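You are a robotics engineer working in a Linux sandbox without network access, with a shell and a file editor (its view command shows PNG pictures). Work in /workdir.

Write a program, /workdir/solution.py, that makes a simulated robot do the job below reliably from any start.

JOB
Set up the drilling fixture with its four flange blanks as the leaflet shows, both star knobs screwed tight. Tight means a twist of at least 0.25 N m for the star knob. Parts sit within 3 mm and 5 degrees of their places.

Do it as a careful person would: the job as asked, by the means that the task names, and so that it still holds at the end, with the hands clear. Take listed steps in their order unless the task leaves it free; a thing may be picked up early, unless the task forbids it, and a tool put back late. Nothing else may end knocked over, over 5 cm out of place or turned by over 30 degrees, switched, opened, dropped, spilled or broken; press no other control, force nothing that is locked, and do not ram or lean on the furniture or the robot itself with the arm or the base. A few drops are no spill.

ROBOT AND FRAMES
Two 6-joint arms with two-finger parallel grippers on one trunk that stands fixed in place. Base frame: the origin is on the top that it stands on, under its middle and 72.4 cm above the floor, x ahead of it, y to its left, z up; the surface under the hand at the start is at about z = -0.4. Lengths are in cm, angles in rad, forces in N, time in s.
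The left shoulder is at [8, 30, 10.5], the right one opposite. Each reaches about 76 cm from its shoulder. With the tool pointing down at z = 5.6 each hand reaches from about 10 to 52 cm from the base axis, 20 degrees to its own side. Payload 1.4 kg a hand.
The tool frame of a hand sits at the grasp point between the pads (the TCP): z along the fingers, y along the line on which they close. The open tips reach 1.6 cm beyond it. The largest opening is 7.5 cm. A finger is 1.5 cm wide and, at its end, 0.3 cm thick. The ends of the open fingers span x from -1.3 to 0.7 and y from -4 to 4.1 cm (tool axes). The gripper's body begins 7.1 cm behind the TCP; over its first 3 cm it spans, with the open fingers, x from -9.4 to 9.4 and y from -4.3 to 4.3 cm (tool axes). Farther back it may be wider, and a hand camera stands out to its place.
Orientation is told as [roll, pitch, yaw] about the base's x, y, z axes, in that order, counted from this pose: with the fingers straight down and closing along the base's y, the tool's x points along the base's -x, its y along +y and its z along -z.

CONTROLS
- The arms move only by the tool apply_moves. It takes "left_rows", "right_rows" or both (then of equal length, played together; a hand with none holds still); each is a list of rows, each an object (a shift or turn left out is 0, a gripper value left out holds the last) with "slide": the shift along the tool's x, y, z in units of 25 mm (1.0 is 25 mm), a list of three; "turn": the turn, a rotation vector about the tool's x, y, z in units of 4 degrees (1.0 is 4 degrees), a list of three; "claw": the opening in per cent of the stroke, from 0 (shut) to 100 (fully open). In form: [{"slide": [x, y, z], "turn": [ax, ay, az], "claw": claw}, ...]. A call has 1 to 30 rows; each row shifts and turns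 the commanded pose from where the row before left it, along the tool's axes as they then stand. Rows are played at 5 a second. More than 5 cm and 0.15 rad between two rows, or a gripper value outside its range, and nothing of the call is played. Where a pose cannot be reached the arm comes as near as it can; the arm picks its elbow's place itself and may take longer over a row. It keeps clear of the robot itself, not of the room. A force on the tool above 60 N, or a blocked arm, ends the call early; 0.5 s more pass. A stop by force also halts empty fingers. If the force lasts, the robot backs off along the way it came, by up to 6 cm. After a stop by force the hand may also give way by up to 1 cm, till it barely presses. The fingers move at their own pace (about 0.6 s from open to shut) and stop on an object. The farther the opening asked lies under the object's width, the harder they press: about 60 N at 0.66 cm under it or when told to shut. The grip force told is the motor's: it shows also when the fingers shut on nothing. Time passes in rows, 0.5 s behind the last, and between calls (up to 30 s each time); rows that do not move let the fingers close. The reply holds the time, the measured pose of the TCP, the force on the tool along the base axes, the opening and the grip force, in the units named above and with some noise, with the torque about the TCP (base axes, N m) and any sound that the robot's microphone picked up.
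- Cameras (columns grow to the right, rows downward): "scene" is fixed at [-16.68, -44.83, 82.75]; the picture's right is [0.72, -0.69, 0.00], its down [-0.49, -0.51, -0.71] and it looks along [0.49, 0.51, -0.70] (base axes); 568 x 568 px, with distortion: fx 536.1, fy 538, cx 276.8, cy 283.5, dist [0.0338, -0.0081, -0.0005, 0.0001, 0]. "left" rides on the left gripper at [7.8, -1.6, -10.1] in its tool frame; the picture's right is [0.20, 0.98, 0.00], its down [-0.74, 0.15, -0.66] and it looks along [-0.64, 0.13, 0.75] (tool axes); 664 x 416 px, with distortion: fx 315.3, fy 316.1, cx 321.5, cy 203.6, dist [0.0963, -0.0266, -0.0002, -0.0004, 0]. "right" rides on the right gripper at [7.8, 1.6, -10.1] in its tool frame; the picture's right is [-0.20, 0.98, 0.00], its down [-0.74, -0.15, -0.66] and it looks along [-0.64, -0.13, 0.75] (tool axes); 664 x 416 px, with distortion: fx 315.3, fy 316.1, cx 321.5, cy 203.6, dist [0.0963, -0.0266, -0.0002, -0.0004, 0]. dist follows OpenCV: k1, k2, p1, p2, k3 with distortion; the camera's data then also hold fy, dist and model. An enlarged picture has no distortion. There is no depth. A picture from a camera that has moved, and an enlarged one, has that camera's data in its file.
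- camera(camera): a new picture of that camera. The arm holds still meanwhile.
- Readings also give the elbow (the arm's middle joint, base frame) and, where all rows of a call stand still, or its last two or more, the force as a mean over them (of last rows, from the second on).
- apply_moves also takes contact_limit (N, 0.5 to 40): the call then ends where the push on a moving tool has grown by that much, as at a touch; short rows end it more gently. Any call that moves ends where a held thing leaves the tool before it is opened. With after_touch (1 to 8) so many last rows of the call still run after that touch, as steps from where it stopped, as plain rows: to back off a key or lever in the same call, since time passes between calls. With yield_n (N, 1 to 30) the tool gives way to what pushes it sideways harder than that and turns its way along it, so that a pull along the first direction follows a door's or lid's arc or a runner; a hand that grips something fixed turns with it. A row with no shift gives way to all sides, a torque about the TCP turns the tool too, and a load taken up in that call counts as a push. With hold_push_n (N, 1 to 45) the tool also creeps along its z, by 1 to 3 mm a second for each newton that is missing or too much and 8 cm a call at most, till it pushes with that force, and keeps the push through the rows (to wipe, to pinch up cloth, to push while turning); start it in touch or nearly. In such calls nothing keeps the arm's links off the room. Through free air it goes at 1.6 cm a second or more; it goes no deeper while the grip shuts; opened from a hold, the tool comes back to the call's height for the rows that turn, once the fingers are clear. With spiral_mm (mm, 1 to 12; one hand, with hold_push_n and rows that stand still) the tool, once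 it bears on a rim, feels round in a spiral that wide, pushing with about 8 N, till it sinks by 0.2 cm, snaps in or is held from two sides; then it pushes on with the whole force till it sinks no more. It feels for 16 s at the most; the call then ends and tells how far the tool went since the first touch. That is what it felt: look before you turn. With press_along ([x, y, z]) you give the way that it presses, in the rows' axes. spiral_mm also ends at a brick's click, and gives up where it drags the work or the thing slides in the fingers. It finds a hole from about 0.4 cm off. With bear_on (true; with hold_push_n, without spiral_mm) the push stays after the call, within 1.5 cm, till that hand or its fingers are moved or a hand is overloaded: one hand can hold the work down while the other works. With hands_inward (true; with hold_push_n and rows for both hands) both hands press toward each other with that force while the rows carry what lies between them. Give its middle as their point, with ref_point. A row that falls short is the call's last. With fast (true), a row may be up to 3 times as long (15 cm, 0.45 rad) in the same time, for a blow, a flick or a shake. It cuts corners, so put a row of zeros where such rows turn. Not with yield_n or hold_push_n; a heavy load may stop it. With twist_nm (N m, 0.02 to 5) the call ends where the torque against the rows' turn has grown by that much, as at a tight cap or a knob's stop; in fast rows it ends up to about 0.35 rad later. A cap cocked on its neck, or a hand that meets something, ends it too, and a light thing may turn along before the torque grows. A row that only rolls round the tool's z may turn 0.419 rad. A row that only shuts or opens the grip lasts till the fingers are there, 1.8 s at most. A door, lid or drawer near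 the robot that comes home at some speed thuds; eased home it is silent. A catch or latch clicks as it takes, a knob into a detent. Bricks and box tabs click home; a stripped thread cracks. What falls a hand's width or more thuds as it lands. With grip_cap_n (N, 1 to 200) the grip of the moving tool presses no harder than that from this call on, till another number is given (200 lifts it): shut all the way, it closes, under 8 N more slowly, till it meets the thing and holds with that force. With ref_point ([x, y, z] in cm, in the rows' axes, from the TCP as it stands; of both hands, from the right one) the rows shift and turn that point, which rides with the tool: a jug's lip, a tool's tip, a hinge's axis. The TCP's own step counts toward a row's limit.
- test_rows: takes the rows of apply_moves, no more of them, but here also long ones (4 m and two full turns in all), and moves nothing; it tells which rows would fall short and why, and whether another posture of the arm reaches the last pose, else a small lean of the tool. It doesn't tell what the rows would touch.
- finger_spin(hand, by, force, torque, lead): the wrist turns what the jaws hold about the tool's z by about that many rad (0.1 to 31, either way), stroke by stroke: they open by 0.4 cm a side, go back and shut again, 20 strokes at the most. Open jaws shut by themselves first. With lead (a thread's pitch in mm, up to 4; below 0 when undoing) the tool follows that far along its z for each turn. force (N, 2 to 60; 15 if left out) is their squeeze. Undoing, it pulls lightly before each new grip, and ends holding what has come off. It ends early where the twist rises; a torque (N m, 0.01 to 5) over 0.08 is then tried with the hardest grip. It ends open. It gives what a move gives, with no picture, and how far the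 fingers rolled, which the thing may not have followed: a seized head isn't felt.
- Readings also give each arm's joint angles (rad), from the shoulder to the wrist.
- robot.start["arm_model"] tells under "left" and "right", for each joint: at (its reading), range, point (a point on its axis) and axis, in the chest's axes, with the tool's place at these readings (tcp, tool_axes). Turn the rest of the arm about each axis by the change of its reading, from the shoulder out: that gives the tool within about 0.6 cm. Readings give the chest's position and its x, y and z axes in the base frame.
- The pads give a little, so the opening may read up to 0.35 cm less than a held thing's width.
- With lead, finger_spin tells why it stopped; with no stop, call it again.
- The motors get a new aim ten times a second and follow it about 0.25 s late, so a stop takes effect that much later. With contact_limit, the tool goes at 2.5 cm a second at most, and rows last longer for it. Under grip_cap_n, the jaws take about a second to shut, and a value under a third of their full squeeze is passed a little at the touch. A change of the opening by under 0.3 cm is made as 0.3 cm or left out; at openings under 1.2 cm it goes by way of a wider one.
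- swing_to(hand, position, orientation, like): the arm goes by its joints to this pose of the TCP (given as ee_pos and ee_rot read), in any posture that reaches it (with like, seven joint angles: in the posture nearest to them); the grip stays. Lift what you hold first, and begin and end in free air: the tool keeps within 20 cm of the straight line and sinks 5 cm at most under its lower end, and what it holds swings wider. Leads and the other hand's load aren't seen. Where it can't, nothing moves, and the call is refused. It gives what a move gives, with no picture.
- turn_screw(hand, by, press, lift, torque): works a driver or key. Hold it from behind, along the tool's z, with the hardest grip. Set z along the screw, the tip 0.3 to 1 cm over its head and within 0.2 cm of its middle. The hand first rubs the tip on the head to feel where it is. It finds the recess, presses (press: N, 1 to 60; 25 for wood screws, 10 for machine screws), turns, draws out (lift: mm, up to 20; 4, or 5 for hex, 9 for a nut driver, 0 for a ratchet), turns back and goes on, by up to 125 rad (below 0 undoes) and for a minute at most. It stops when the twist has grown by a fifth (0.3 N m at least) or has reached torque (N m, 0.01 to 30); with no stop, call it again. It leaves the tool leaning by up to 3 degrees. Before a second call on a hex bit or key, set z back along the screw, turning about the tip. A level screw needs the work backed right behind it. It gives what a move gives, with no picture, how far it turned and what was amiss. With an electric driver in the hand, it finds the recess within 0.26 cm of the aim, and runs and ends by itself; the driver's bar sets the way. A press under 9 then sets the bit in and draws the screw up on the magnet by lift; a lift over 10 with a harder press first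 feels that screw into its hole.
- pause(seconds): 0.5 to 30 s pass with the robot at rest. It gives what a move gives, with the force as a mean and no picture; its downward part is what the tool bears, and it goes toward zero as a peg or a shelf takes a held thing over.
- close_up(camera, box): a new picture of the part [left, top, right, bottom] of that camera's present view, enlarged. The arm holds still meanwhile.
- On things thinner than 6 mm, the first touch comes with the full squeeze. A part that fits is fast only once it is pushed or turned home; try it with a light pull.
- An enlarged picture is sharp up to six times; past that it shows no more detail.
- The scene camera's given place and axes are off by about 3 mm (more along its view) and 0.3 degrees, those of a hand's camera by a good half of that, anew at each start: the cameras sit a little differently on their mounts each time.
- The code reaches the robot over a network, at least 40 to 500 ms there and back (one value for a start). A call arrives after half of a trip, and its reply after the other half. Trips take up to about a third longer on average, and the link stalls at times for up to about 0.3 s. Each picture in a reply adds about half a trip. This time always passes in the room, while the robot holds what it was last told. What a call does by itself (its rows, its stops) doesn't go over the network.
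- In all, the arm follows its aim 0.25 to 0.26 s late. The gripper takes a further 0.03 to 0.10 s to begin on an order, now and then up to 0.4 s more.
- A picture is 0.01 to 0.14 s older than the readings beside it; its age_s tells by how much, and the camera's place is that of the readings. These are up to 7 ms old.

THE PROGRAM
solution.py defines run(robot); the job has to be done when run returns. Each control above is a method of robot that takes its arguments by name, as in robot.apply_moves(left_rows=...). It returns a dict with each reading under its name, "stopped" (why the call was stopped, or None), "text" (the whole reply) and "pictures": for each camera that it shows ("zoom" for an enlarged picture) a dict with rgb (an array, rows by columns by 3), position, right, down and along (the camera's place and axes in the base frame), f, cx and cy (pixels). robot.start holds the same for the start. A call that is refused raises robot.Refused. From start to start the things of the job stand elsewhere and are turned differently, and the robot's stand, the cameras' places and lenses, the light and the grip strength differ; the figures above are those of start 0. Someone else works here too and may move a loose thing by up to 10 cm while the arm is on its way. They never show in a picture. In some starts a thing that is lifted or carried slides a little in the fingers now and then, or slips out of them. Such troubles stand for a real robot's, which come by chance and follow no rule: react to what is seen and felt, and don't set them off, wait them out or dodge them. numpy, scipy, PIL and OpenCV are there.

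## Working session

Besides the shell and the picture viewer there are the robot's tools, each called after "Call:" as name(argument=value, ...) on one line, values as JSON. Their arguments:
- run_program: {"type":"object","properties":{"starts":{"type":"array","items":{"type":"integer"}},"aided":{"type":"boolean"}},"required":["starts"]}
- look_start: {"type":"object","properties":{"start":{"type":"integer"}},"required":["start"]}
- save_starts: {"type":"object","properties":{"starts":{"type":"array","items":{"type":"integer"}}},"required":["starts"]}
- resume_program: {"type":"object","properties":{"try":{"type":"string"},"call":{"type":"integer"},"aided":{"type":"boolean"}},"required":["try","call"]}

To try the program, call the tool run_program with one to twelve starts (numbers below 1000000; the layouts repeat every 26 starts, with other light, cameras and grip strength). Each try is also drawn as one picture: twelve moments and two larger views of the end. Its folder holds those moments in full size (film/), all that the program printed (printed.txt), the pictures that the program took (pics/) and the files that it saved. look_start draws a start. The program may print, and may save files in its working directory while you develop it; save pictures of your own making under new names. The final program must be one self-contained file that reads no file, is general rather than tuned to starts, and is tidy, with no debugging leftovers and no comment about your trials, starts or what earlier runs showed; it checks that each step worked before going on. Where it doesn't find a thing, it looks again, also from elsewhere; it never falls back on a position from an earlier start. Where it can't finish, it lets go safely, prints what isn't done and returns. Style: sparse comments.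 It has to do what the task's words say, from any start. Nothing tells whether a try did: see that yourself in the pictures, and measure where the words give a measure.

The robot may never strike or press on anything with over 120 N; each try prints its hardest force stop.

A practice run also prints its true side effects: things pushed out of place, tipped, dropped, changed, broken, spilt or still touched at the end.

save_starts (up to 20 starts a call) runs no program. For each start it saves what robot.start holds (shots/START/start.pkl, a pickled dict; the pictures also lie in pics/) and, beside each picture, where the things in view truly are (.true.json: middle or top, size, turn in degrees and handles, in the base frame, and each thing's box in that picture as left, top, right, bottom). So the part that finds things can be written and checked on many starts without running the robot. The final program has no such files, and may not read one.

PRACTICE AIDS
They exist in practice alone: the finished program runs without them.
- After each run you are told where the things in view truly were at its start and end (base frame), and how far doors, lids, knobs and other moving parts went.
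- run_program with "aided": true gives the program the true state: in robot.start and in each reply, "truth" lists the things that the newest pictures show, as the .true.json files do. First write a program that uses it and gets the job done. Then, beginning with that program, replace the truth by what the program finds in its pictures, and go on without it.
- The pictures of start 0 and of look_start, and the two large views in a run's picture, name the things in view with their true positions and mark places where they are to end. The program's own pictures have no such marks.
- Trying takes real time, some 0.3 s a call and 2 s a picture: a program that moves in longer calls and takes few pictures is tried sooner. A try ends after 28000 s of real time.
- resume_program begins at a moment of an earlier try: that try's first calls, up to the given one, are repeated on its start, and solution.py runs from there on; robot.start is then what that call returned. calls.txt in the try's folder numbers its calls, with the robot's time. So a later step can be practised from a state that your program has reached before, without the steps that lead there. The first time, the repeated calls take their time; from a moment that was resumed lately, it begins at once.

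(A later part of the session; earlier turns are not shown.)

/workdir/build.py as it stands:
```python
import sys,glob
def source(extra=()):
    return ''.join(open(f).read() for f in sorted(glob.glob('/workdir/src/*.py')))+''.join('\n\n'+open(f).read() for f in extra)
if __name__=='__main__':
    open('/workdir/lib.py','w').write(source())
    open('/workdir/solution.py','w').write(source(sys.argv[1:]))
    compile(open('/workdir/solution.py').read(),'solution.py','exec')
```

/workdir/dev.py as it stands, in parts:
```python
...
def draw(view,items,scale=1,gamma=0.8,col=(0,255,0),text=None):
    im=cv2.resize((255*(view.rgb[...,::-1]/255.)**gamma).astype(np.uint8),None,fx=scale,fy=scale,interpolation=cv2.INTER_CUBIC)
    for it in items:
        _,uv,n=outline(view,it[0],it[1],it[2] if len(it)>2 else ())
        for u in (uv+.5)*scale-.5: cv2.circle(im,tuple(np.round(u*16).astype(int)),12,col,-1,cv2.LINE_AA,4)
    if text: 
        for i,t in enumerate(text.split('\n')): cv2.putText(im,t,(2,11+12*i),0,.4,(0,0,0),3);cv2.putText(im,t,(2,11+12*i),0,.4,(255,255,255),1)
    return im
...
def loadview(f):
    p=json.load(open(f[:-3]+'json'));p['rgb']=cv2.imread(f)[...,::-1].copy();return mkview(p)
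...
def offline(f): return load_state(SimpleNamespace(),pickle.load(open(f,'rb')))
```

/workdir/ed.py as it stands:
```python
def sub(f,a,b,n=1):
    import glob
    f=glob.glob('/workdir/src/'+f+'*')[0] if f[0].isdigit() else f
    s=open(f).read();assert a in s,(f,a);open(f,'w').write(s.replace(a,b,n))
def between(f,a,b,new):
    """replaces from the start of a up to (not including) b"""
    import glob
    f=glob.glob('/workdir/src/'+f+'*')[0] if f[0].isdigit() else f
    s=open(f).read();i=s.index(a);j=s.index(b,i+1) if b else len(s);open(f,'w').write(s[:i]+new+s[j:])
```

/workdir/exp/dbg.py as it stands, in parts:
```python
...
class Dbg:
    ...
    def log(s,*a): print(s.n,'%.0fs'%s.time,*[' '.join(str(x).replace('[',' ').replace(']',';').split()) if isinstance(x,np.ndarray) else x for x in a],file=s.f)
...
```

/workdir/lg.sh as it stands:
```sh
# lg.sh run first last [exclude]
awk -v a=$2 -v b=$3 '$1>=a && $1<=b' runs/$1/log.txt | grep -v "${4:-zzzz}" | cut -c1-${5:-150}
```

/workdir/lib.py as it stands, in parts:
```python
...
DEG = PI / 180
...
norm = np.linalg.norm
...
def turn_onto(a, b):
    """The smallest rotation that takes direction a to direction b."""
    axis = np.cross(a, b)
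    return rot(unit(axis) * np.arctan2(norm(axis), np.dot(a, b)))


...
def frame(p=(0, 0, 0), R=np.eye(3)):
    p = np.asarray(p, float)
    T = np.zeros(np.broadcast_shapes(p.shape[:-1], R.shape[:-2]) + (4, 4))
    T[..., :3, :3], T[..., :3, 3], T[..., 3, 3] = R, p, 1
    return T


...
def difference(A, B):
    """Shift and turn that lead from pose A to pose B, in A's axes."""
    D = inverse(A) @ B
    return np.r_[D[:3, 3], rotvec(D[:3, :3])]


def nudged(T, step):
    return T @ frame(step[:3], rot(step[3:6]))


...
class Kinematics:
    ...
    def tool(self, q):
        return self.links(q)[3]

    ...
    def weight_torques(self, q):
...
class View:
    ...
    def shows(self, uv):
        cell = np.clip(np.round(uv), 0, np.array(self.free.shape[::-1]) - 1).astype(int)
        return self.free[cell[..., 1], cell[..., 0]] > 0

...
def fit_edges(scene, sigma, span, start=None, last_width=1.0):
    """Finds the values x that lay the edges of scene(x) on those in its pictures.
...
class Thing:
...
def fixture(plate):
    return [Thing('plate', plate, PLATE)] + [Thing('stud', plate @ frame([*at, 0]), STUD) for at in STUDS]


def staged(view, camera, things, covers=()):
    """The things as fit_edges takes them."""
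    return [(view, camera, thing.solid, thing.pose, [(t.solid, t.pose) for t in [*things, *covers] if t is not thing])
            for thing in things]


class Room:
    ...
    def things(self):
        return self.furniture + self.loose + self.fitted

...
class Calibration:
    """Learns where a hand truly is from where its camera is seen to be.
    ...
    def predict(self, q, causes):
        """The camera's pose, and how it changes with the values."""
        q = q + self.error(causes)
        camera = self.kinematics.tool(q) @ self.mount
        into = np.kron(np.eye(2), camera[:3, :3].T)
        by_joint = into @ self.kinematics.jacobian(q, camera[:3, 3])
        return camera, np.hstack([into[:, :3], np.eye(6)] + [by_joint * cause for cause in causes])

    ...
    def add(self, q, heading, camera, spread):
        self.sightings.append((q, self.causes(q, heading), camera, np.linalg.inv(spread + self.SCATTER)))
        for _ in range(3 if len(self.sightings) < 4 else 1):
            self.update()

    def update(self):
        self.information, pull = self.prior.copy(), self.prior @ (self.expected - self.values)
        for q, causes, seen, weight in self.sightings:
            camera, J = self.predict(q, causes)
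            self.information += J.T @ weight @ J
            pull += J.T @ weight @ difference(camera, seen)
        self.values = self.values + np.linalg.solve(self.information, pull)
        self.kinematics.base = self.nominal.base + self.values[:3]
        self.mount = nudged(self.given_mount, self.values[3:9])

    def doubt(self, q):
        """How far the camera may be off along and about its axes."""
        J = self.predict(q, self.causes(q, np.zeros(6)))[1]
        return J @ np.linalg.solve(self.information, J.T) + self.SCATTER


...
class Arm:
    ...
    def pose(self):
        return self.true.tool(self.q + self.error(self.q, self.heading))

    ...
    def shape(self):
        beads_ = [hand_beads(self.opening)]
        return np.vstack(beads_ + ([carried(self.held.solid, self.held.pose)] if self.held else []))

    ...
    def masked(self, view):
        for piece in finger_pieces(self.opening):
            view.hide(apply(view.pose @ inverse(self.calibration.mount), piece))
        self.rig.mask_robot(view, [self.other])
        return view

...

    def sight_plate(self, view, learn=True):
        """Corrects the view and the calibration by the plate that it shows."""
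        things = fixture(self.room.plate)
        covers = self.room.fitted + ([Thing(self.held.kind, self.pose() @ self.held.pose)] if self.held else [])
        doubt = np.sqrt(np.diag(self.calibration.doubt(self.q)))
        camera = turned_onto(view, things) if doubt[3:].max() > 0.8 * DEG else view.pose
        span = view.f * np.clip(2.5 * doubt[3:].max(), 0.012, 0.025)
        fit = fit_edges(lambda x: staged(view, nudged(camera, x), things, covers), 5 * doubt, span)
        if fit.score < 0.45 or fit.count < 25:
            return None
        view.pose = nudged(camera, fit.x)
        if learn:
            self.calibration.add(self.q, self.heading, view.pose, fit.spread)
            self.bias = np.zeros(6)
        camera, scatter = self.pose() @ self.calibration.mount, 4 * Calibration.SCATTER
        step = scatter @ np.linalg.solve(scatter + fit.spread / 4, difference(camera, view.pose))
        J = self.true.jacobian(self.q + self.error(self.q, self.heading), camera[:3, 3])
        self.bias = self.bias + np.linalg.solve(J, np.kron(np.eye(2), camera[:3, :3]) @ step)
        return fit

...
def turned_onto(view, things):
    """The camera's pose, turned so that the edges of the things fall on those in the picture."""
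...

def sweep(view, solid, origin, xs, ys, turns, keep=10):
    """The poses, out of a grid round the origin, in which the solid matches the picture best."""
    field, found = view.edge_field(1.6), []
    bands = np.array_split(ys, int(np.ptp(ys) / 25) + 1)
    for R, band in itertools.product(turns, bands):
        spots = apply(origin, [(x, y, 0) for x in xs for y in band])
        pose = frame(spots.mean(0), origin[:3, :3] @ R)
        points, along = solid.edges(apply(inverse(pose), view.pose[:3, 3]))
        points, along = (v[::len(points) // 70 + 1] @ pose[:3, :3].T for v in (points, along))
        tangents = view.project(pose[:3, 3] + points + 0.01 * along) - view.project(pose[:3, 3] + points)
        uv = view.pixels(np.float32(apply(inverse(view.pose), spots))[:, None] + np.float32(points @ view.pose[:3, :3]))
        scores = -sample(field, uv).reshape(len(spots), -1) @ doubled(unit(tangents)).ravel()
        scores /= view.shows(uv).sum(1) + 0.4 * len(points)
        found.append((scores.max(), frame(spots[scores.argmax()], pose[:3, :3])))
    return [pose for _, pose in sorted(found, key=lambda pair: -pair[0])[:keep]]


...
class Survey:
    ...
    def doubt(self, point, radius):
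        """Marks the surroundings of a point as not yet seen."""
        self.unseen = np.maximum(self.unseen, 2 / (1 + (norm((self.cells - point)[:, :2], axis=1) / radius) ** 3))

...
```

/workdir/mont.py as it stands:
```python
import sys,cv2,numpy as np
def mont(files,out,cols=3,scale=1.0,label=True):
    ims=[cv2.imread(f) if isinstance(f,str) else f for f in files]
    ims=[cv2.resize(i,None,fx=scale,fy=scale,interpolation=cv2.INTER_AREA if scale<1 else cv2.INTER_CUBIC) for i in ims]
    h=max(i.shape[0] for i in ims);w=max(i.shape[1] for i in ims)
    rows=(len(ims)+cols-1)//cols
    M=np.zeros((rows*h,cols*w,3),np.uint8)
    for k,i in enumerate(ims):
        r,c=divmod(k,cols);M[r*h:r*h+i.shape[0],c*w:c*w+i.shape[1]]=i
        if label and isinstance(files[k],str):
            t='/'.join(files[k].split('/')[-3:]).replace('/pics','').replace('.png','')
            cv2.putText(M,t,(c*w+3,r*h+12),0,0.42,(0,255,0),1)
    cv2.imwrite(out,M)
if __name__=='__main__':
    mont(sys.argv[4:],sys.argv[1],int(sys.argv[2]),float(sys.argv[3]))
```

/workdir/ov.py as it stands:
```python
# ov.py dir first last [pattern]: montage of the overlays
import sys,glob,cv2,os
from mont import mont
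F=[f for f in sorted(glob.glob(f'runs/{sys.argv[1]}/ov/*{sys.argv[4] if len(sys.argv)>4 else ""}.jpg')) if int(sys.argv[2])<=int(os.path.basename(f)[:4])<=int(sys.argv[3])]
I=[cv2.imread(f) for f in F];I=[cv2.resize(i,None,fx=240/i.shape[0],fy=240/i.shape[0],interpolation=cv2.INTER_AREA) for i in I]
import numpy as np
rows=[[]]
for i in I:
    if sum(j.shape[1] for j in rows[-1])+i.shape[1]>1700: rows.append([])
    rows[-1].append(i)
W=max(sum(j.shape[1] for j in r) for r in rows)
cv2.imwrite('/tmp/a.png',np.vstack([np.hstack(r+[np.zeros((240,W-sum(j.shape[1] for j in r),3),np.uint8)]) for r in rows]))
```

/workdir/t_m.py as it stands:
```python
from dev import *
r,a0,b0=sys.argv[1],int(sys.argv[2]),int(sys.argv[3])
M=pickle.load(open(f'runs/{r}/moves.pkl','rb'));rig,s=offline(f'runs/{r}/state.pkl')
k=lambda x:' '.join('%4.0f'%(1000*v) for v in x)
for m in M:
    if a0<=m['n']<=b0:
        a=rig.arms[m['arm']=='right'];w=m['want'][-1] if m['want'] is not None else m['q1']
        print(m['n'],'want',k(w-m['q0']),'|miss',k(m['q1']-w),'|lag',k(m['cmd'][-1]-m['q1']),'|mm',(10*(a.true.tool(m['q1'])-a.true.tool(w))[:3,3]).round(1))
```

```bash
cd /workdir && ./lg.sh 026_start2 152 201 'xx' 140 | grep -E "PICK|lowered|plate|held" | tail -16; ./lg.sh 026_start9 70 105 'xx' 140 | grep -E "PICK|lowered|plate|held" | tail -18; python t_m.py 026_start9 88 104; python ov.py 026_start9 70 106
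```

```text
172 278s     plate 0.83 117 corr -4. -0.3 2.2; off -4.6 2.8 -2.5 -0.3 0.6 0. ;
174 280s     plate 0.84 119 corr -1.3 0.5 -0.9; off -1.2 0.1 -1.4 -0.1 0.4 -0. ;
176 282s     plate 0.83 120 corr 0.9 1.2 0.8; off -1.8 -0.9 -4.8 -0.3 0.5 0. ;
178 283s     plate 0.84 116 corr 0.6 -0.3 -1. ; off 0.5 0.8 -2.9 -0.1 0.2 0. ;
180 285s     plate 0.85 115 corr -1.1 -0.6 -0.3; off 0.8 0.8 -1.4 0.2 -0.1 -0. ;
182 287s     plate 0.82 112 corr -0.1 0.8 1.4; off 0.4 0.2 -0.8 0.2 -0.3 -0. ;
184 288s     plate 0.82 117 corr 0.2 -0.1 -0.1; off -1. -0.7 -6.4 -0.1 0.3 0. ;
185 291s   lowered 1.14 -0.3 0.8 9.2 0.8 -1. 0. ; F [-2.6, -2.6, -1.2]
187 293s     plate 0.81 112 corr 2.2 0.1 -0.6; off 0.1 -0. 12. 0.3 -0.1 0. ;
188 293s   held 0.58 0.73 change 0.1 0. -0.2 0. -0. -0. ; vs plan 1.1 0.1 -2. ; open 3.07
190 296s     plate 0.82 112 corr -1.5 0. -1.8; off 0.1 -0.2 11.9 0.2 0.2 -0. ;
191 296s   held 0.58 0.73 change -0. 0. -0. 0. -0. -0.; vs plan 1.1 0.1 -2. ; open 3.07
194 303s     plate 0.82 112 corr 0.9 0.4 -1.4; off 0.2 -0.4 11.8 -0.6 -0.3 0. ;
195 303s   held 0.60 0.73 change -0.1 0. 0.1 -0.1 -0.1 0. ; vs plan 1. 0.1 -2. ; open 3.07
198 312s     plate 0.81 111 corr -0.4 -0.3 -0.6; off -0. -0.5 11.6 -1.8 -0.7 0. ;
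199 312s   held 0.56 0.73 change 0.1 0. -0. 0. 0. -0. ; vs plan 1.1 0.1 -2. ; open 3.07
70 156s     plate 0.78 138 corr -0.9 -0.1 0.6;
71 156s PICK pin left 43.5 56. 0.7; lean 7 w 3.1 price 2.0 -> 7. -4.5 0.5;
81 175s   held 0.63 0.72 change -0.1 0.2 -0.7 -0. -0. 0. ; vs plan -0.3 0.2 -2.4; open 3.11
83 181s   held 0.57 0.73 change 0.1 0. -0.1 -0.1 0.1 0. ; vs plan -0.2 0.2 -2.4; open 3.11
84 181s     plate 0.88 247 corr 1.3 -0.1 0.6; off 4.4 -1.7 -7.6 -0.6 -1.1 0. ;
86 183s     plate 0.87 244 corr 0.4 -0.7 0.6; off 0.7 -0.4 -2.6 -0.2 -0.2 0. ;
87 183s   held 0.62 0.73 change -0.1 -0. 0. 0. -0.1 -0. ; vs plan -0.3 0.2 -2.4; open 3.11
89 185s     plate 0.88 239 corr -0.3 0.7 -0.2; off -0.9 1. -2.5 0.2 0.2 0. ;
90 188s   lowered 0.75 0.9 0.2 3.7 -0.6 -0.4 0. ; F [-1.5, 1.9, 0.3]
92 190s     plate 0.87 225 corr -0. -0. -0.; off -0.1 0.2 12. -0.2 -0.1 -0. ;
93 190s   held 0.51 0.73 change -0.1 -0. 0.2 0.1 0. -0.1; vs plan -0.4 0.2 -2.2; open 3.11
95 193s     plate 0.87 223 corr -0.2 0.1 -0.5; off -0.3 0.3 12.5 0.1 -0.1 -0. ;
96 193s   held 0.49 0.73 change 0.2 0. -0.2 -0.2 0.1 0.1; vs plan -0.3 0.2 -2.4; open 3.11
99 200s     plate 0.88 221 corr -0.7 1. -0. ; off 0.1 0.1 12.1 0.7 -0.4 -0. ;
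100 200s   held 0.44 0.73 change -0.1 -0. 0.1 0.1 0. -0. ; vs plan -0.4 0.2 -2.3; open 3.11
103 208s     plate 0.88 221 corr -0.1 0.5 -0.1; off -0.2 0.1 12.2 0.8 0.2 0. ;
104 208s   held 0.49 0.73 change 0. 0. -0. -0. 0. 0.; vs plan -0.3 0.2 -2.3; open 3.11
89 want   -2   18    0    0    0    2 |miss    0    0    0    0    0    0 |lag    2   17   -0   -2   -1    0 |mm [0. 0. 0.]
90 want    3   -1   35  -44   -2   -1 |miss    0    0    0    0    0    0 |lag    2   -7   28  -28   -2   -5 |mm [0. 0. 0.]
93 want   -0   -1    4   -4   -0    1 |miss    0    0    0    0    0    0 |lag    1   17   38  -42   -4   -4 |mm [0. 0. 0.]
96 want   -0   10  -15   15   -9   -3 |miss    0    0    0    0    0    0 |lag   -4   39  -19    9   23   14 |mm [0. 0. 0.]
97 want    2  -19   27  -26   -1    1 |miss    0    0    0    0    0    0 |lag   -2    6   31  -38   20    7 |mm [0. 0. 0.]
100 want    0   45  -63   62   -4   -4 |miss    0    0    0    0    0    0 |lag   -9   47  -10   -5   35   18 |mm [0. 0. 0.]
101 want   -5  -52   73  -73   11    5 |miss    0    0    0    0    0    0 |lag   -5    7   36  -49   15   15 |mm [0. 0. 0.]
104 want    2  -16  -63   88   -2   -1 |miss    0    0    0    0    0    0 |lag   -2  -27  -30   22    2    3 |mm [0. 0. 0.]
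```

View /tmp/a.png

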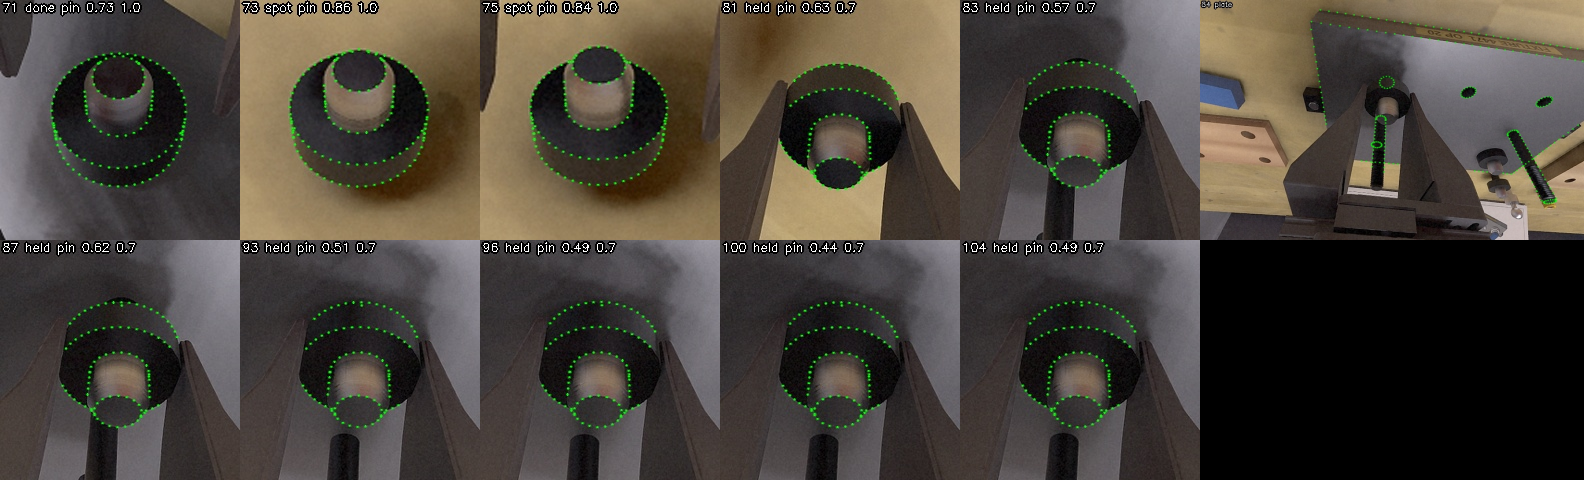

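```bash
cd /workdir && ./lg.sh 026_start9 483 488 'xx' 160; python t_m.py 026_start9 484 488; ./lg.sh 026_start2 995 1007 'xx' 160; python t_m.py 026_start2 995 1006;  ./lg.sh 026_start5 685 698 'xx' 160; python t_m.py 026_start5 686 697; ./lg.sh 026_start2 140 146 xx 150;  python ov.py 026_start2 143 146
```

```text
483 777s     plate 0.81 127 corr 0.4 -0.3 0.6;
484 777s   DONE clamp 0.80 0.76 -0.5 -0.9 0.1 -0.6 0.1 0.1;
484 777s PICK clamp left 29.8 -19.9 -0.1; lean 30 w 2.6 price 1.4 -> -7. -0. 3.6;
485 785s   travel right lag 2. 5. -11. 3. 8. 12.;
486 791s PRINT Trying again: the left arm fell short (None)
486 791s PICK clamp right 29.8 -19.9 -0.1; lean -38 w 2.6 price 8.0 -> -7. -0. 3.6;
488 798s   travel left lag 7. -9. 15. 7. 10. 11.;
484 want -2889 -173    1   36  198  993 |miss   -1   10    3   -0  -10  -14 |lag    2    5  -11    3    8   12 |mm [-1.2  0.4 -4.2]
485 want -1935 1275 -1123 -222 -440 -808 |miss  -11   18  -67   26   -1   -1 |lag   -2   -7   46  -45   -8   -9 |mm [-2.6 -8.3  9.8]
487 want 1961 -1297 1211  183  430  795 |miss   -5  -11    9    4    2   10 |lag    7   -9   15    7   10   11 |mm [-1.2 -3.2 -0.5]
488 want 1942 -489 1337 -723  666 -1838 |miss   -4   -3  -12   13   -5    5 |lag   15  -14   20  -23   21  -25 |mm [ 1.8 -1.7  2.3]
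999 1607s   travel right lag 0. 8. 8. 42. -5. 17.;
1000 1607s     plate 0.91 79 corr 4.8 -0.9 2. ;
1001 1607s   DONE knob 0.72 0.94 1.1 0.5 0.3 -0.6 0.3 2. ;
1006 1616s PRINT Trying again: the right hand does not get there
995 want  -12   -7   10  -11  376 1541 |miss    0    0    0    0    0    0 |lag   -8   21  -10   16   16   16 |mm [0. 0. 0.]
996 want    2   -0  -15    8   -2    0 |miss    0    0    0    0    0    0 |lag   -4  -10    6   -4    5    1 |mm [0. 0. 0.]
997 want    1   13 -101   87    0    1 |miss    0    0    0    0    0    0 |lag   -3   18   -8   10    3    0 |mm [0. 0. 0.]
998 want   46   77 -111  233  -57  752 |miss   -2   14  -16  -38    8  -16 |lag    0    8    8   42   -5   17 |mm [ 7.7  9.4 -1. ]
1001 want    7  -32  150  -70   -8   55 |miss    0    2  -24   13   -1   -2 |lag    5  -45   29  -22  -12   13 |mm [1.4 1.5 5.5]
1002 want    0    0   24  -13    0    0 |miss   -0    1  -12    2    1   -0 |lag   -2  -14   19  -15    1    2 |mm [1.1 1.6 2.9]
1003 want    0   -3   12    0    0    0 |miss    0    1  -14    4    0    0 |lag   -2  -45   25   -3    3    2 |mm [1.4 1.5 3.2]
1004 want    0    0   14   -7    0    0 |miss   -0    2    7   -5   -0    0 |lag   -1  -16    6   -8    3    2 |mm [-0.  -0.4 -2.8]
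1005 want    0   -4   -8    5    0    0 |miss    0  -11   -7    7    0    0 |lag   -2  -34  -15   10    3    2 |mm [-0.3 -0.2  6.3]
1006 want    0   -0   -5    2    0   -1 |miss    0    0    0    0    0    0 |lag   -2  -12    1   -0    3    3 |mm [0. 0. 0.]
685 1147s   DONE knob 0.86 1.00 0.1 -0.4 1.4 0. -0.3 -10.7;
685 1147s PICK knob right 26.9 18.9 0.7; lean 22 w 3.9 price 0.5 -> 7. 0. 7.3;
687 1158s   travel left lag 3. -29. 15. -13. 7. 10.;
688 1164s   travel right lag -3. 21. -8. -21. 9. 17.;
689 1164s   spot knob 0.68 1.01 moved -0.05 0.26 0.43; tilt 3 low 0.35
691 1166s   spot knob 0.67 0.99 moved -0.13 -0. 0.09; tilt 2 low 0.45
697 1177s PRINT Trying again: the right hand does not get there
697 1177s PICK knob right 26.7 19.1 1.2; lean 22 w 3.9 price 1.0 -> 7. 0. 7.3;
698 1180s   travel right lag 6. 26. -15. 11. -13. -14.;
687 want 2059 1204 -1028 -264   83  225 |miss   14   11  -17    4    5   -3 |lag   -3   21   -8  -21    9   17 |mm [-7.   5.3 -0.6]
689 want  -15   -4   76  -70   -1   13 |miss    5   -7    8   -3   -2   -7 |lag   -4  -32    6  -15    2    9 |mm [-2.6  0.5  1.3]
691 want   -2    2   33  -33   -1   -1 |miss    1    0   -4   -3    2    0 |lag   -6   22   14  -14   -7   -1 |mm [-0.1  1.8  1. ]
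692 want    0    0    4    4    0    0 |miss    1   -0   -5    3    1   -0 |lag    0   -4   17   10   -1    2 |mm [-0.4  0.6  1.4]
693 want   -2    0    5   -3    0    0 |miss    1   -0   -4    2   -0    0 |lag   -9   -4   19  -17    0    2 |mm [-0.1  0.6  1. ]
694 want    0    0    4    0    0    0 |miss    3   -1    8   -0   -2   -1 |lag   -2   -3   10   -2    2    3 |mm [-1.9 -1.  -1.6]
695 want   -4    0   -7    0    0    0 |miss   -1    2  -26    2    2    0 |lag   -7   -6    4   -4   -2    2 |mm [2.6 5.  6.9]
696 want    5   10 -115  123   -1    1 |miss    0    0    0    0    0    0 |lag    2   32  -26   23  -12   -0 |mm [0. 0. 0.]
697 want   41   48  -94   91 -309 -776 |miss    4    2   -4    1    0    3 |lag    6   26  -15   11  -13  -14 |mm [-1.8  1.1 -0.2]
141 234s   held 0.68 0.72 change 0.4 -0. -1.8 -0.1 0. 0. ; vs plan 0.8 -0. -0.7; open 3.07
142 237s   travel right lag 1. 19. 3. 8. 3. -3.;
143 237s   held 0.57 0.72 change 0.1 0.1 -0.1 -0.1 0.1 0.1; vs plan 0.9 0.1 -0.7; open 3.07
144 237s     plate None corr 0. 0. 0.; off -2.2 -1. -12.9 -0.1 0.1 -0. ;
145 239s PRINT Trying again: the plate does not show
146 244s   travel right lag -4. 9. -1. -5. -9. 9.;
```

View /tmp/a.png

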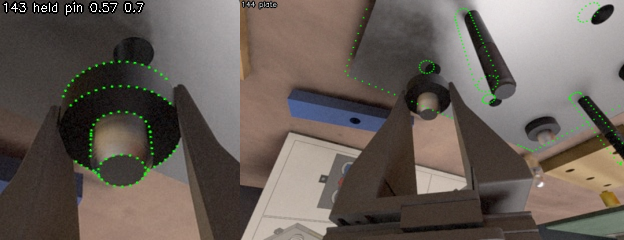

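```bash
cd /workdir && cat > t_c.py <<'E'
from dev import *
import re
for r in sys.argv[1:]:
    M=pickle.load(open(f'runs/{r}/moves.pkl','rb'));rig,s=offline(f'runs/{r}/state.pkl')
    rows=[]
    for l in open(f'runs/{r}/log.txt'):
        m=re.match(r'(\d+) \S+\s+plate \S+ \d+ corr ([^;]*);',l)
        if m:
            n=int(m[1]);c=np.array(m[2].split(),float);mv=[x for x in M if x['n']<n][-1];a=rig.arms[mv['arm']=='right']
            rows.append([mv['arm']=='right',*a.nominal.weight_torques(mv['q1'])[[3,4]],*c,n])
    R=np.array(rows)
    for k in(0,1):
        A=R[R[:,0]==k];a=rig.arms[k]
        print(r,k,' '.join('%+.1f:%d %.1f/%.1f'%(lo,len(B),B[:,3].std(),B[:,4].std()) for lo,hi in zip([-9,-1,-.5,-.2,0,.2,.5],[-1,-.5,-.2,0,.2,.5,9]) for B in [A[(A[:,1]>lo)&(A[:,1]<=hi)]] if len(B)>2),'| play',(a.calibration.values[9:].reshape(4,6)[2:,3:5].ravel()/DEG).round(2))
E
python t_c.py 026_start2 026_start5 026_start9 026_start13
```

```text
026_start2 0 +0.0:13 0.6/0.6 +0.2:98 0.5/0.7 +0.5:25 0.8/0.9 | play [-0.01  0.14 -0.04 -0.1 ]
026_start2 1 +0.0:10 1.1/0.8 +0.2:35 1.8/1.0 +0.5:6 1.3/0.8 | play [ 0.01  0.3   0.01 -0.  ]
026_start5 0 +0.2:11 0.9/1.2 +0.5:23 0.8/1.0 | play [ 0.02  0.18 -0.04  0.04]
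026_start5 1 -1.0:4 0.4/0.5 -0.5:5 0.3/0.9 +0.0:30 0.6/0.6 +0.2:54 0.5/0.6 +0.5:16 0.5/0.6 | play [-0.03  0.   -0.04 -0.04]
026_start9 0 +0.0:28 0.7/0.7 +0.2:57 0.5/0.7 +0.5:20 0.4/0.6 | play [ 0.11  0.08 -0.   -0.03]
026_start9 1 -0.2:7 0.4/0.4 +0.2:34 0.6/0.6 | play [-0.03 -0.05 -0.04 -0.11]
026_start13 0 +0.0:34 0.7/0.9 +0.2:45 0.4/0.7 | play [ 0.19  0.1  -0.01 -0.15]
026_start13 1 +0.0:5 1.1/0.7 +0.2:17 0.8/0.5 | play [ 0.03  0.24 -0.05  0.14]
```

```bash
cd /workdir && grep -E "plate|travel|PICK" runs/026_start2/log.txt | awk '$1>=128 && $1<=172' | cut -c1-110; python t_m.py 026_start2 141 186; python - <<'E'
from dev import *
for r in ('026_start2','026_start9'):
  rig,s=offline(f'runs/{r}/state.pkl')
  a=rig.arms[1];c=a.calibration;print(c.values[:9],(c.values[9:].reshape(4,6)/DEG).round(2))
  for q,ca,seen,w in c.sightings[:14]:
    d=difference(c.predict(q,ca)[0],seen);print(q.round(2),(d*[10,10,10,57,57,57]).round(1))
E
```

```text
130 212s     plate 0.83 139 corr 0. 0.7 0.4;
131 212s PICK pin right 24.9 6.4 1.1; lean 7 w 3.1 price 1.9 -> 7. 4.5 0.5;
132 218s   travel left lag 4. -22. 10. 16. -10. -9.;
134 226s   travel right lag -9. 21. -7. 7. -3. 12.;
142 237s   travel right lag 1. 19. 3. 8. 3. -3.;
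144 237s     plate None corr 0. 0. 0.; off -2.2 -1. -12.9 -0.1 0.1 -0. ;
145 239s PRINT Trying again: the plate does not show
146 244s   travel right lag -4. 9. -1. -5. -9. 9.;
152 252s PICK pin right 22. -4.8 1.5; lean -0 w 3.1 price 2.2 -> 7. 4.5 0.5;
153 255s   travel right lag 1. 16. -20. 16. 14. -2.;
165 274s   travel right lag 3. 29. -9. 5. 4. -14.;
167 274s     plate 0.83 122 corr -3.1 -0. 5. ; off -2.5 3.8 -8.9 -0.2 0.2 0. ;
169 276s     plate 0.84 119 corr -2.2 -0.9 0.6; off -0.9 6.1 -1.9 0.6 -0.4 -0. ;
172 278s     plate 0.83 117 corr -4. -0.3 2.2; off -4.6 2.8 -2.5 -0.3 0.6 0. ;
141 want -428  238 -375  118  -14  -86 |miss   -1    8   -5   -6   -2    2 |lag    1   19    3    8    3   -3 |mm [ 2.3  0.9 -2.1]
144 want   -1   -2   -1    6   -1    2 |miss    0    0    0    0    0    0 |lag    1   -2  -20   16    2   -3 |mm [0. 0. 0.]
145 want  342 -683  936 -249   29  164 |miss    4    6    9    6   10  -10 |lag   -4    9   -1   -5   -9    9 |mm [-5.1 -2.1 -3.8]
147 want    2   41   66 -128  -17    7 |miss    0    0    0    0    0    0 |lag   -5    3   21  -16   -9   15 |mm [0. 0. 0.]
148 want    0    0   33  -42    4   -1 |miss    0    0    0    0    0    0 |lag   -4   13   11  -10   15   12 |mm [0. 0. 0.]
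149 want    4   -1   -2    2   -3   -1 |miss    0    0    0    0    0    0 |lag   -4   -3   -2   -0    4   -0 |mm [0. 0. 0.]
150 want   -2  -40 -105  148   -0    2 |miss    0    0    0    0    0    0 |lag    3  -27  -19   18    1   -4 |mm [0. 0. 0.]
152 want   -1  133 -145  153    7    1 |miss   -2   -2    8   -4    3    3 |lag    1   16  -20   16   14   -2 |mm [-0.6 -1.2 -1.2]
154 want   -0   31   82 -109   -1   -0 |miss   -0    3  -10    5   -1   -1 |lag   -0   12   15  -14    1   -1 |mm [1.  1.6 1.4]
156 want   -0   15   24  -37    0    0 |miss    1   -6   -2    2   -0   -0 |lag   -2   20    9  -13    2    0 |mm [-0.1  0.6  2.2]
157 want    0    6    0    0    0    0 |miss    1   -7   -0    0   -0   -0 |lag   -1   23   -3    1    1   -1 |mm [0.1 0.5 1.9]
158 want    0    7    0    0    0    0 |miss    1    1   -0    1    0    1 |lag   -1   20   -3   -0    0   -2 |mm [-0.3 -0.2 -0.1]
159 want    0    0    0   -4    0    0 |miss    0   -1   -1    3   -1   -1 |lag   -0    1   -2  -14    2   -0 |mm [ 0.  -0.2  0.8]
160 want    0    0    3   -3    0    0 |miss    1   -0    3   -6   -0    0 |lag   -1   -0    5   -7    1   -2 |mm [ 0.   0.7 -0.7]
161 want   -1    0   -0    2    0   -0 |miss    0    0    0    0    0    0 |lag    1   -1   -3   -1    0   -1 |mm [0. 0. 0.]
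162 want   -1  -38 -105  144    0    1 |miss    0    0    0    0    0    0 |lag   -1  -28  -18   19    7    3 |mm [0. 0. 0.]
164 want -432  513 -739  218   -5 -1388 |miss   -3   -0    6   -4   -3   12 |lag    3   29   -9    5    4  -14 |mm [ 0.7 -2.1 -1.6]
167 want    2    6    1   -2   -1  -10 |miss    1   -3   19   -6   -6   -3 |lag    2   32  -12   -5   -4  -10 |mm [-1.8 -2.  -4. ]
170 want   12  -10    0  -13    1   -2 |miss   -7    1    4   -5    2   -2 |lag    9  -32   -8   -4   14  -11 |mm [ 2.1 -2.  -1.4]
172 want   10    0    0    6    1   -7 |miss   -2    2    4   -4   -0   -0 |lag    6   -3   -8   18   16  -11 |mm [ 0.5 -0.6 -2.1]
174 want    0  -11    0   11    0  -55 |miss   -1   -3    7   -5   -2   -3 |lag    1  -28  -11   22    3   -8 |mm [ 0.3 -0.6 -0.3]
176 want    0    0    0    0    0   21 |miss   -1    2    9   -4    0    3 |lag    1   -2  -13    9    0    8 |mm [-0.9 -1.1 -3. ]
178 want    0    0    0    0    0  -35 |miss    2    1    5   -1   -0   -2 |lag   -1   -1   -9    6    1   -8 |mm [-1.4 -0.1 -1.9]
180 want    0  -11    0    0    0  -31 |miss    0    8    2    3   -0    3 |lag    0  -38   -6    2    1  -13 |mm [-1.4 -1.  -4.2]
182 want    0  -12    0    0    0  -14 |miss   -0    0   -2    1    0   -2 |lag    1  -33   -2    4    0   -9 |mm [0.3 0.1 0.4]
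184 want   -1   35    3   -7    0    0 |miss    0    0    0    0    0    0 |lag    2   22   -6   12    0   -0 |mm [0. 0. 0.]
185 want   -2  -26   59  -56    2   -0 |miss    0    0    0    0    0    0 |lag    4  -30   12  -15    3   -6 |mm [0. 0. 0.]
[ 2.066  1.213  0.274 -0.048  0.22   0.279  0.     0.002 -0.002] [[ 0.3  -0.72  1.27  2.22 -2.89  0.62]
 [ 0.    0.02  0.3   0.44 -0.27  0.  ]
 [ 0.   -0.01  0.    0.01  0.3   0.11]
 [ 0.15  0.02 -0.02  0.01 -0.    0.16]]
[ 0.98  0.62  0.94  1.35 -0.27 -1.74] [ 2.8 -5.  -4.9 -1.2 -0.4 -0.1]
[ 0.68 -0.32  2.    0.78  0.28 -0.93] [0.1 0.4 0.8 0.1 0.3 0.1]
[ 1.4  -0.28  1.94  1.03 -0.65  0.95] [-0.1 -1.9 -0.8  0.5  0.2  0.3]
[ 0.53 -0.04  1.44  1.29  0.25  1.78] [ 1.5 -1.3 -0.2 -0.3 -0.1 -0.2]
[ 0.6   0.75  1.06  1.25  0.05 -1.38] [-0.6 -0.3  2.   0.4  0.3 -0.3]
[ 0.78  0.59  1.24  1.25  0.07 -1.06] [-0.3  1.2  0.6 -0.   0.3  0.5]
[ 0.79  0.55  1.13  1.25 -0.16 -1.01] [-0.6  0.8 -0.2  0.1 -0.2 -0. ]
[-0.464  0.094 -0.083  0.223  0.159 -0.105  0.001  0.001  0.002] [[-0.12  0.18  0.02 -0.9  -1.18  0.56]
 [ 0.    0.04 -0.01  0.27 -0.24 -0.  ]
 [ 0.    0.    0.   -0.03 -0.05 -0.1 ]
 [-0.1  -0.03  0.03 -0.04 -0.11 -0.14]]
[ 0.78  0.54  1.18  1.22  0.05 -1.33] [ 0.8  0.  -0.5 -0.3 -0.   0.2]
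[ 1.09 -0.46  1.9   1.09 -0.31  1.43] [ 0.6  0.5  0.8  0.1  0.2 -0.3]
[ 0.2  -0.13  1.83  1.17  0.78 -0.37] [ 0.8  0.5 -1.   0.  -0.  -0. ]
[ 1.05 -0.29  2.19  0.53 -0.26 -1.74] [-1.5 -0.9  0.4 -0.1  0.3 -0.2]
[ 1.24  0.67  1.13  1.28 -0.55  0.81] [ 0.8 -1.3  0.6  0.3 -0.1 -0. ]
[ 0.5  -0.16  1.56  1.28  0.27  1.82] [-0.6  1.4 -0.5  0.   0.  -0.2]
[ 0.7   0.73  1.04  1.27 -0.01 -0.18] [ 0.7  1.  -0.7 -0.3 -0.1 -0.1]
[ 1.21  0.51  1.57  1.18 -0.52  1.38] [ 0.3 -0.2  0.9  0.4 -0.2  0.1]
[ 0.8   0.51  1.23  1.29 -0.21 -1.01] [-0.2 -0.7 -0.4 -0.3  0.   0.1]
[ 1.2   0.97  0.69  1.39 -0.59  1.78] [ 0.7  1.1  0.9  0.  -0.  -0.2]
```

```bash
cd /workdir && cat > /tmp/p.py <<'E'
import sys;sys.path.insert(0,'/workdir')
from dev import *
r='026_start2';rig,s=offline(f'runs/{r}/state.pkl');a=rig.arms[1];c=a.calibration
V=[loadview(f) for f in sorted(glob.glob(f'runs/{r}/pics/0[0-6]*_zoom.png'))]
ims=[]
for q,ca,seen,w in c.sightings[:6]:
    cam=a.nominal.tool(q)@c.given_mount
    v=min(V,key=lambda v:norm(difference(v.pose,cam)*[1,1,1,30,30,30]));print(difference(v.pose,cam).round(3),np.sqrt(np.diag(np.linalg.inv(w))).round(3));v.pose=seen
    ims.append(cv2.resize(draw(v,[(t.solid,t.pose) for t in fixture(rig.room.plate)]),(560,350),interpolation=cv2.INTER_AREA))
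cv2.imwrite('/tmp/a.png',np.vstack([np.hstack(ims[:3]),np.hstack(ims[3:])]))
for r in glob.glob('runs/026*'):
    rig,s=offline(f'{r}/survey.pkl')
    for a in rig.arms:
        c=a.calibration;print(r,[round(float(d@w@d)) for q,ca,seen,w in c.sightings for d in [difference(c.predict(q,ca)[0],seen)]],c.values[:3])
E
python /tmp/p.py
```

```text
[0.014 0.018 0.019 0.001 0.    0.   ] [0.137 0.131 0.078 0.005 0.006 0.003]
[ 0.013  0.021  0.004  0.001 -0.     0.001] [0.123 0.112 0.085 0.004 0.004 0.004]
[ 0.06  -0.015  0.041 -0.    -0.001 -0.   ] [0.152 0.13  0.096 0.004 0.004 0.004]
[-0.001 -0.032  0.029  0.    -0.002 -0.001] [0.133 0.154 0.093 0.004 0.004 0.004]
[ 0.187  1.642  9.592 -0.02  -0.227  0.081] [0.072 0.067 0.066 0.004 0.004 0.003]
[-1.933 -4.663  2.82   0.041 -0.227 -0.169] [0.094 0.114 0.07  0.006 0.005 0.004]
runs/026_start9 [1, 0, 0, 1, 1, 2] [ 0.321 -0.38  -0.317]
runs/026_start9 [5, 2, 2, 2, 7, 1] [-0.556  0.195 -0.027]
runs/026_start13 [5, 7, 19, 2, 1, 3] [-1.192  0.255  0.905]
runs/026_start13 [4, 1, 4, 1, 2, 3] [1.37  0.721 0.42 ]
runs/026_start2 [2, 0, 1, 1, 3, 1] [-0.527  0.687 -0.424]
runs/026_start2 [34, 2, 22, 9] [2.343 1.298 0.474]
runs/026_start5 [2, 0, 5, 3, 2, 2] [ 1.254  0.032 -0.085]
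runs/026_start5 [7, 4, 3, 1, 1, 9] [-0.542  0.208 -0.214]
```

View /tmp/a.png

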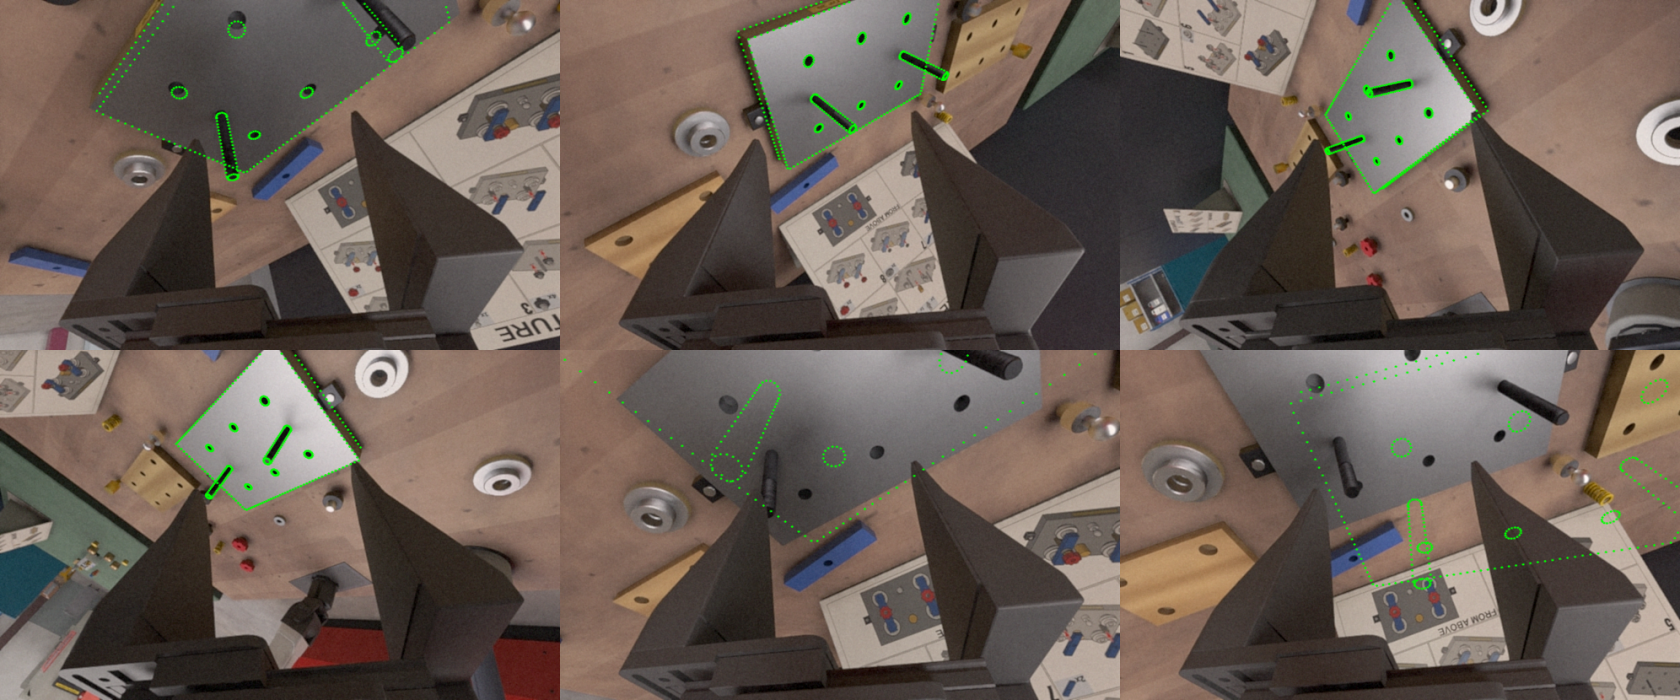

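```bash
cd /workdir && cat ed.py && cat > /tmp/p.py <<'E'
import sys;sys.path.insert(0,'/workdir')
from ed import *
between('60','    def sight_plate','        if learn:','''    def sight_plate(self, view, learn=True):
        """Corrects the view and the calibration by the plate that it shows."""
        covers = self.room.fitted + ([Thing(self.held.kind, self.pose() @ self.held.pose)] if self.held else [])
        fit = locate_camera(view, fixture(self.room.plate), covers, 5 * np.sqrt(np.diag(self.calibration.doubt(self.q))))
        if fit.score < 0.55 or fit.count < 25:
            return None
        view.pose = fit.camera
''')
sub('65','''def sweep(''','''def locate_camera(view, things, covers, sigma):
    """Fits the camera's pose to the things in its picture, from further starts while the fit is poor."""
    def fitted(start, span, least=0.0):
        fit = fit_edges(lambda x: staged(view, nudged(start, x), things, covers),
                        np.maximum(sigma, least * np.repeat([1, 0.04], 3)), span * view.f)
        fit.camera, fit.merit = nudged(start, fit.x), fit.score * fit.count / (fit.count + 5)
        return fit

    def starts():
        yield view.pose, 0.04
        yield turned_onto(view, things), 0.025
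        for shift in np.vstack([np.zeros(3), np.eye(3), -np.eye(3)]) * 1.5:
            sight = things[0].pose[:3, 3] - best.camera[:3, 3]
            yield frame(best.camera[:3, 3] + shift, turn_onto(sight, sight - shift) @ best.camera[:3, :3]), 0.04

    best = fitted(view.pose, 0.015)
    for start, span in itertools.takewhile(lambda _: best.merit < 0.7, starts()):
        best = max(best, fitted(start, span, 1.0), key=lambda fit: fit.merit + 0.03 * (fit is best))
    return best


def sweep(''')
sub('55','''            self.information += J.T @ weight @ J
            pull += J.T @ weight @ difference(camera, seen)
''','''            off = difference(camera, seen)
            weighted = J.T @ weight / (1 + robust * off @ weight @ off / 25)
            self.information += weighted @ J
            pull += weighted @ off
''')
sub('55','def update(self):','def update(self, robust=True):')
sub('55','''        for _ in range(3 if len(self.sightings) < 4 else 1):
            self.update()
''','''        for robust in [False] * (2 if len(self.sightings) < 8 else 0) + [True]:
            self.update(robust)
''')
E
python /tmp/p.py; python build.py; cat > t_cal4.py <<'E'
from dev import *
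for r in sys.argv[1:]:
    M=pickle.load(open(f'runs/{r}/moves.pkl','rb'));rig,s=offline(f'runs/{r}/survey.pkl')
    V=[v for v in [loadview(f) for f in sorted(glob.glob(f'runs/{r}/pics/0[0-7]?_zoom.png'))] if v.rgb.shape[1]>1.5*v.rgb.shape[0]]
    for a in rig.arms:
        a.calibration=c=Calibration(a.nominal,a.calibration.given_mount);a.true=c.kinematics;a.opening=7.5;out=[];t=time.time()
        for m in M:
            if m['arm']!=a.name or m['n']>60: continue
            cam=a.nominal.tool(m['q1'])@c.given_mount;v=min(V,key=lambda v:norm(difference(v.pose,cam)*[1,1,1,30,30,30]))
            if norm(difference(v.pose,cam))>.5: continue
            a.q=m['q1'];a.heading=np.sign(m['q1']-m['q0']);a.bias=0*a.bias;a.other.q=a.other.rest;v=copy.copy(v);v.pose=a.pose()@c.mount
            f=a.sight_plate(a.masked(v));out.append(f and round(float(f.score),2))
        print(r,a.name,out,[round(float(d@w@d)) for q,ca,seen,w in c.sightings for d in [difference(c.predict(q,ca)[0],seen)]],c.values[:3].round(1),'%.0fs'%(time.time()-t))
E
python t_cal4.py 026_start2 026_start5 026_start9 026_start13
```

```text
def sub(f,a,b,n=1):
    import glob
    f=glob.glob('/workdir/src/'+f+'*')[0] if f[0].isdigit() else f
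    s=open(f).read();assert a in s,(f,a);open(f,'w').write(s.replace(a,b,n))
def between(f,a,b,new):
    """replaces from the start of a up to (not including) b"""
    import glob
    f=glob.glob('/workdir/src/'+f+'*')[0] if f[0].isdigit() else f
    s=open(f).read();i=s.index(a);j=s.index(b,i+1) if b else len(s);open(f,'w').write(s[:i]+new+s[j:])
026_start2 left [0.92, 0.92, 0.9, 0.9, 0.91, 0.9, 0.83, None] [2, 0, 1, 1, 1, 1, 1] [-0.4  0.5 -0.6] 1s
026_start2 right [0.86, 0.88, 0.86, 0.88, 0.87, 0.86, 0.87, 0.87, 0.81, 0.82, 0.76, 0.81] [7, 28, 1, 2, 1, 7, 1, 2, 2, 2, 6, 3] [ 1.9  1.1 -0.9] 1s
026_start5 left [0.9, 0.91, 0.91, 0.89, 0.9, 0.89] [1, 1, 4, 2, 1, 1] [ 1.3 -0.1 -0.2] 1s
026_start5 right [0.94, 0.88, 0.9, 0.91, 0.91, 0.89, None] [2, 5, 5, 1, 1, 4] [-0.5  0.2 -0.3] 1s
026_start9 left [0.9, 0.93, 0.91, 0.93, 0.86, 0.91, None, None, None, 0.57, 0.76] [1, 0, 0, 0, 1, 1, 2, 0] [ 0.4 -0.4 -0.6] 2s
026_start9 right [0.9, 0.91, 0.83, 0.94, 0.98, 0.89] [5, 2, 2, 2, 6, 1] [-0.6  0.2  0.1] 0s
026_start13 left [0.9, 0.87, 0.88, 0.88, 0.82, 0.8, 0.96, 0.8, None, None, None] [5, 4, 17, 4, 2, 3, 8, 30] [-1.1  0.1  1. ] 1s
026_start13 right [0.9, 0.79, 0.86, 0.88, 0.82, 0.88] [1, 1, 2, 0, 2, 1] [1.4 0.8 0.5] 1s
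```

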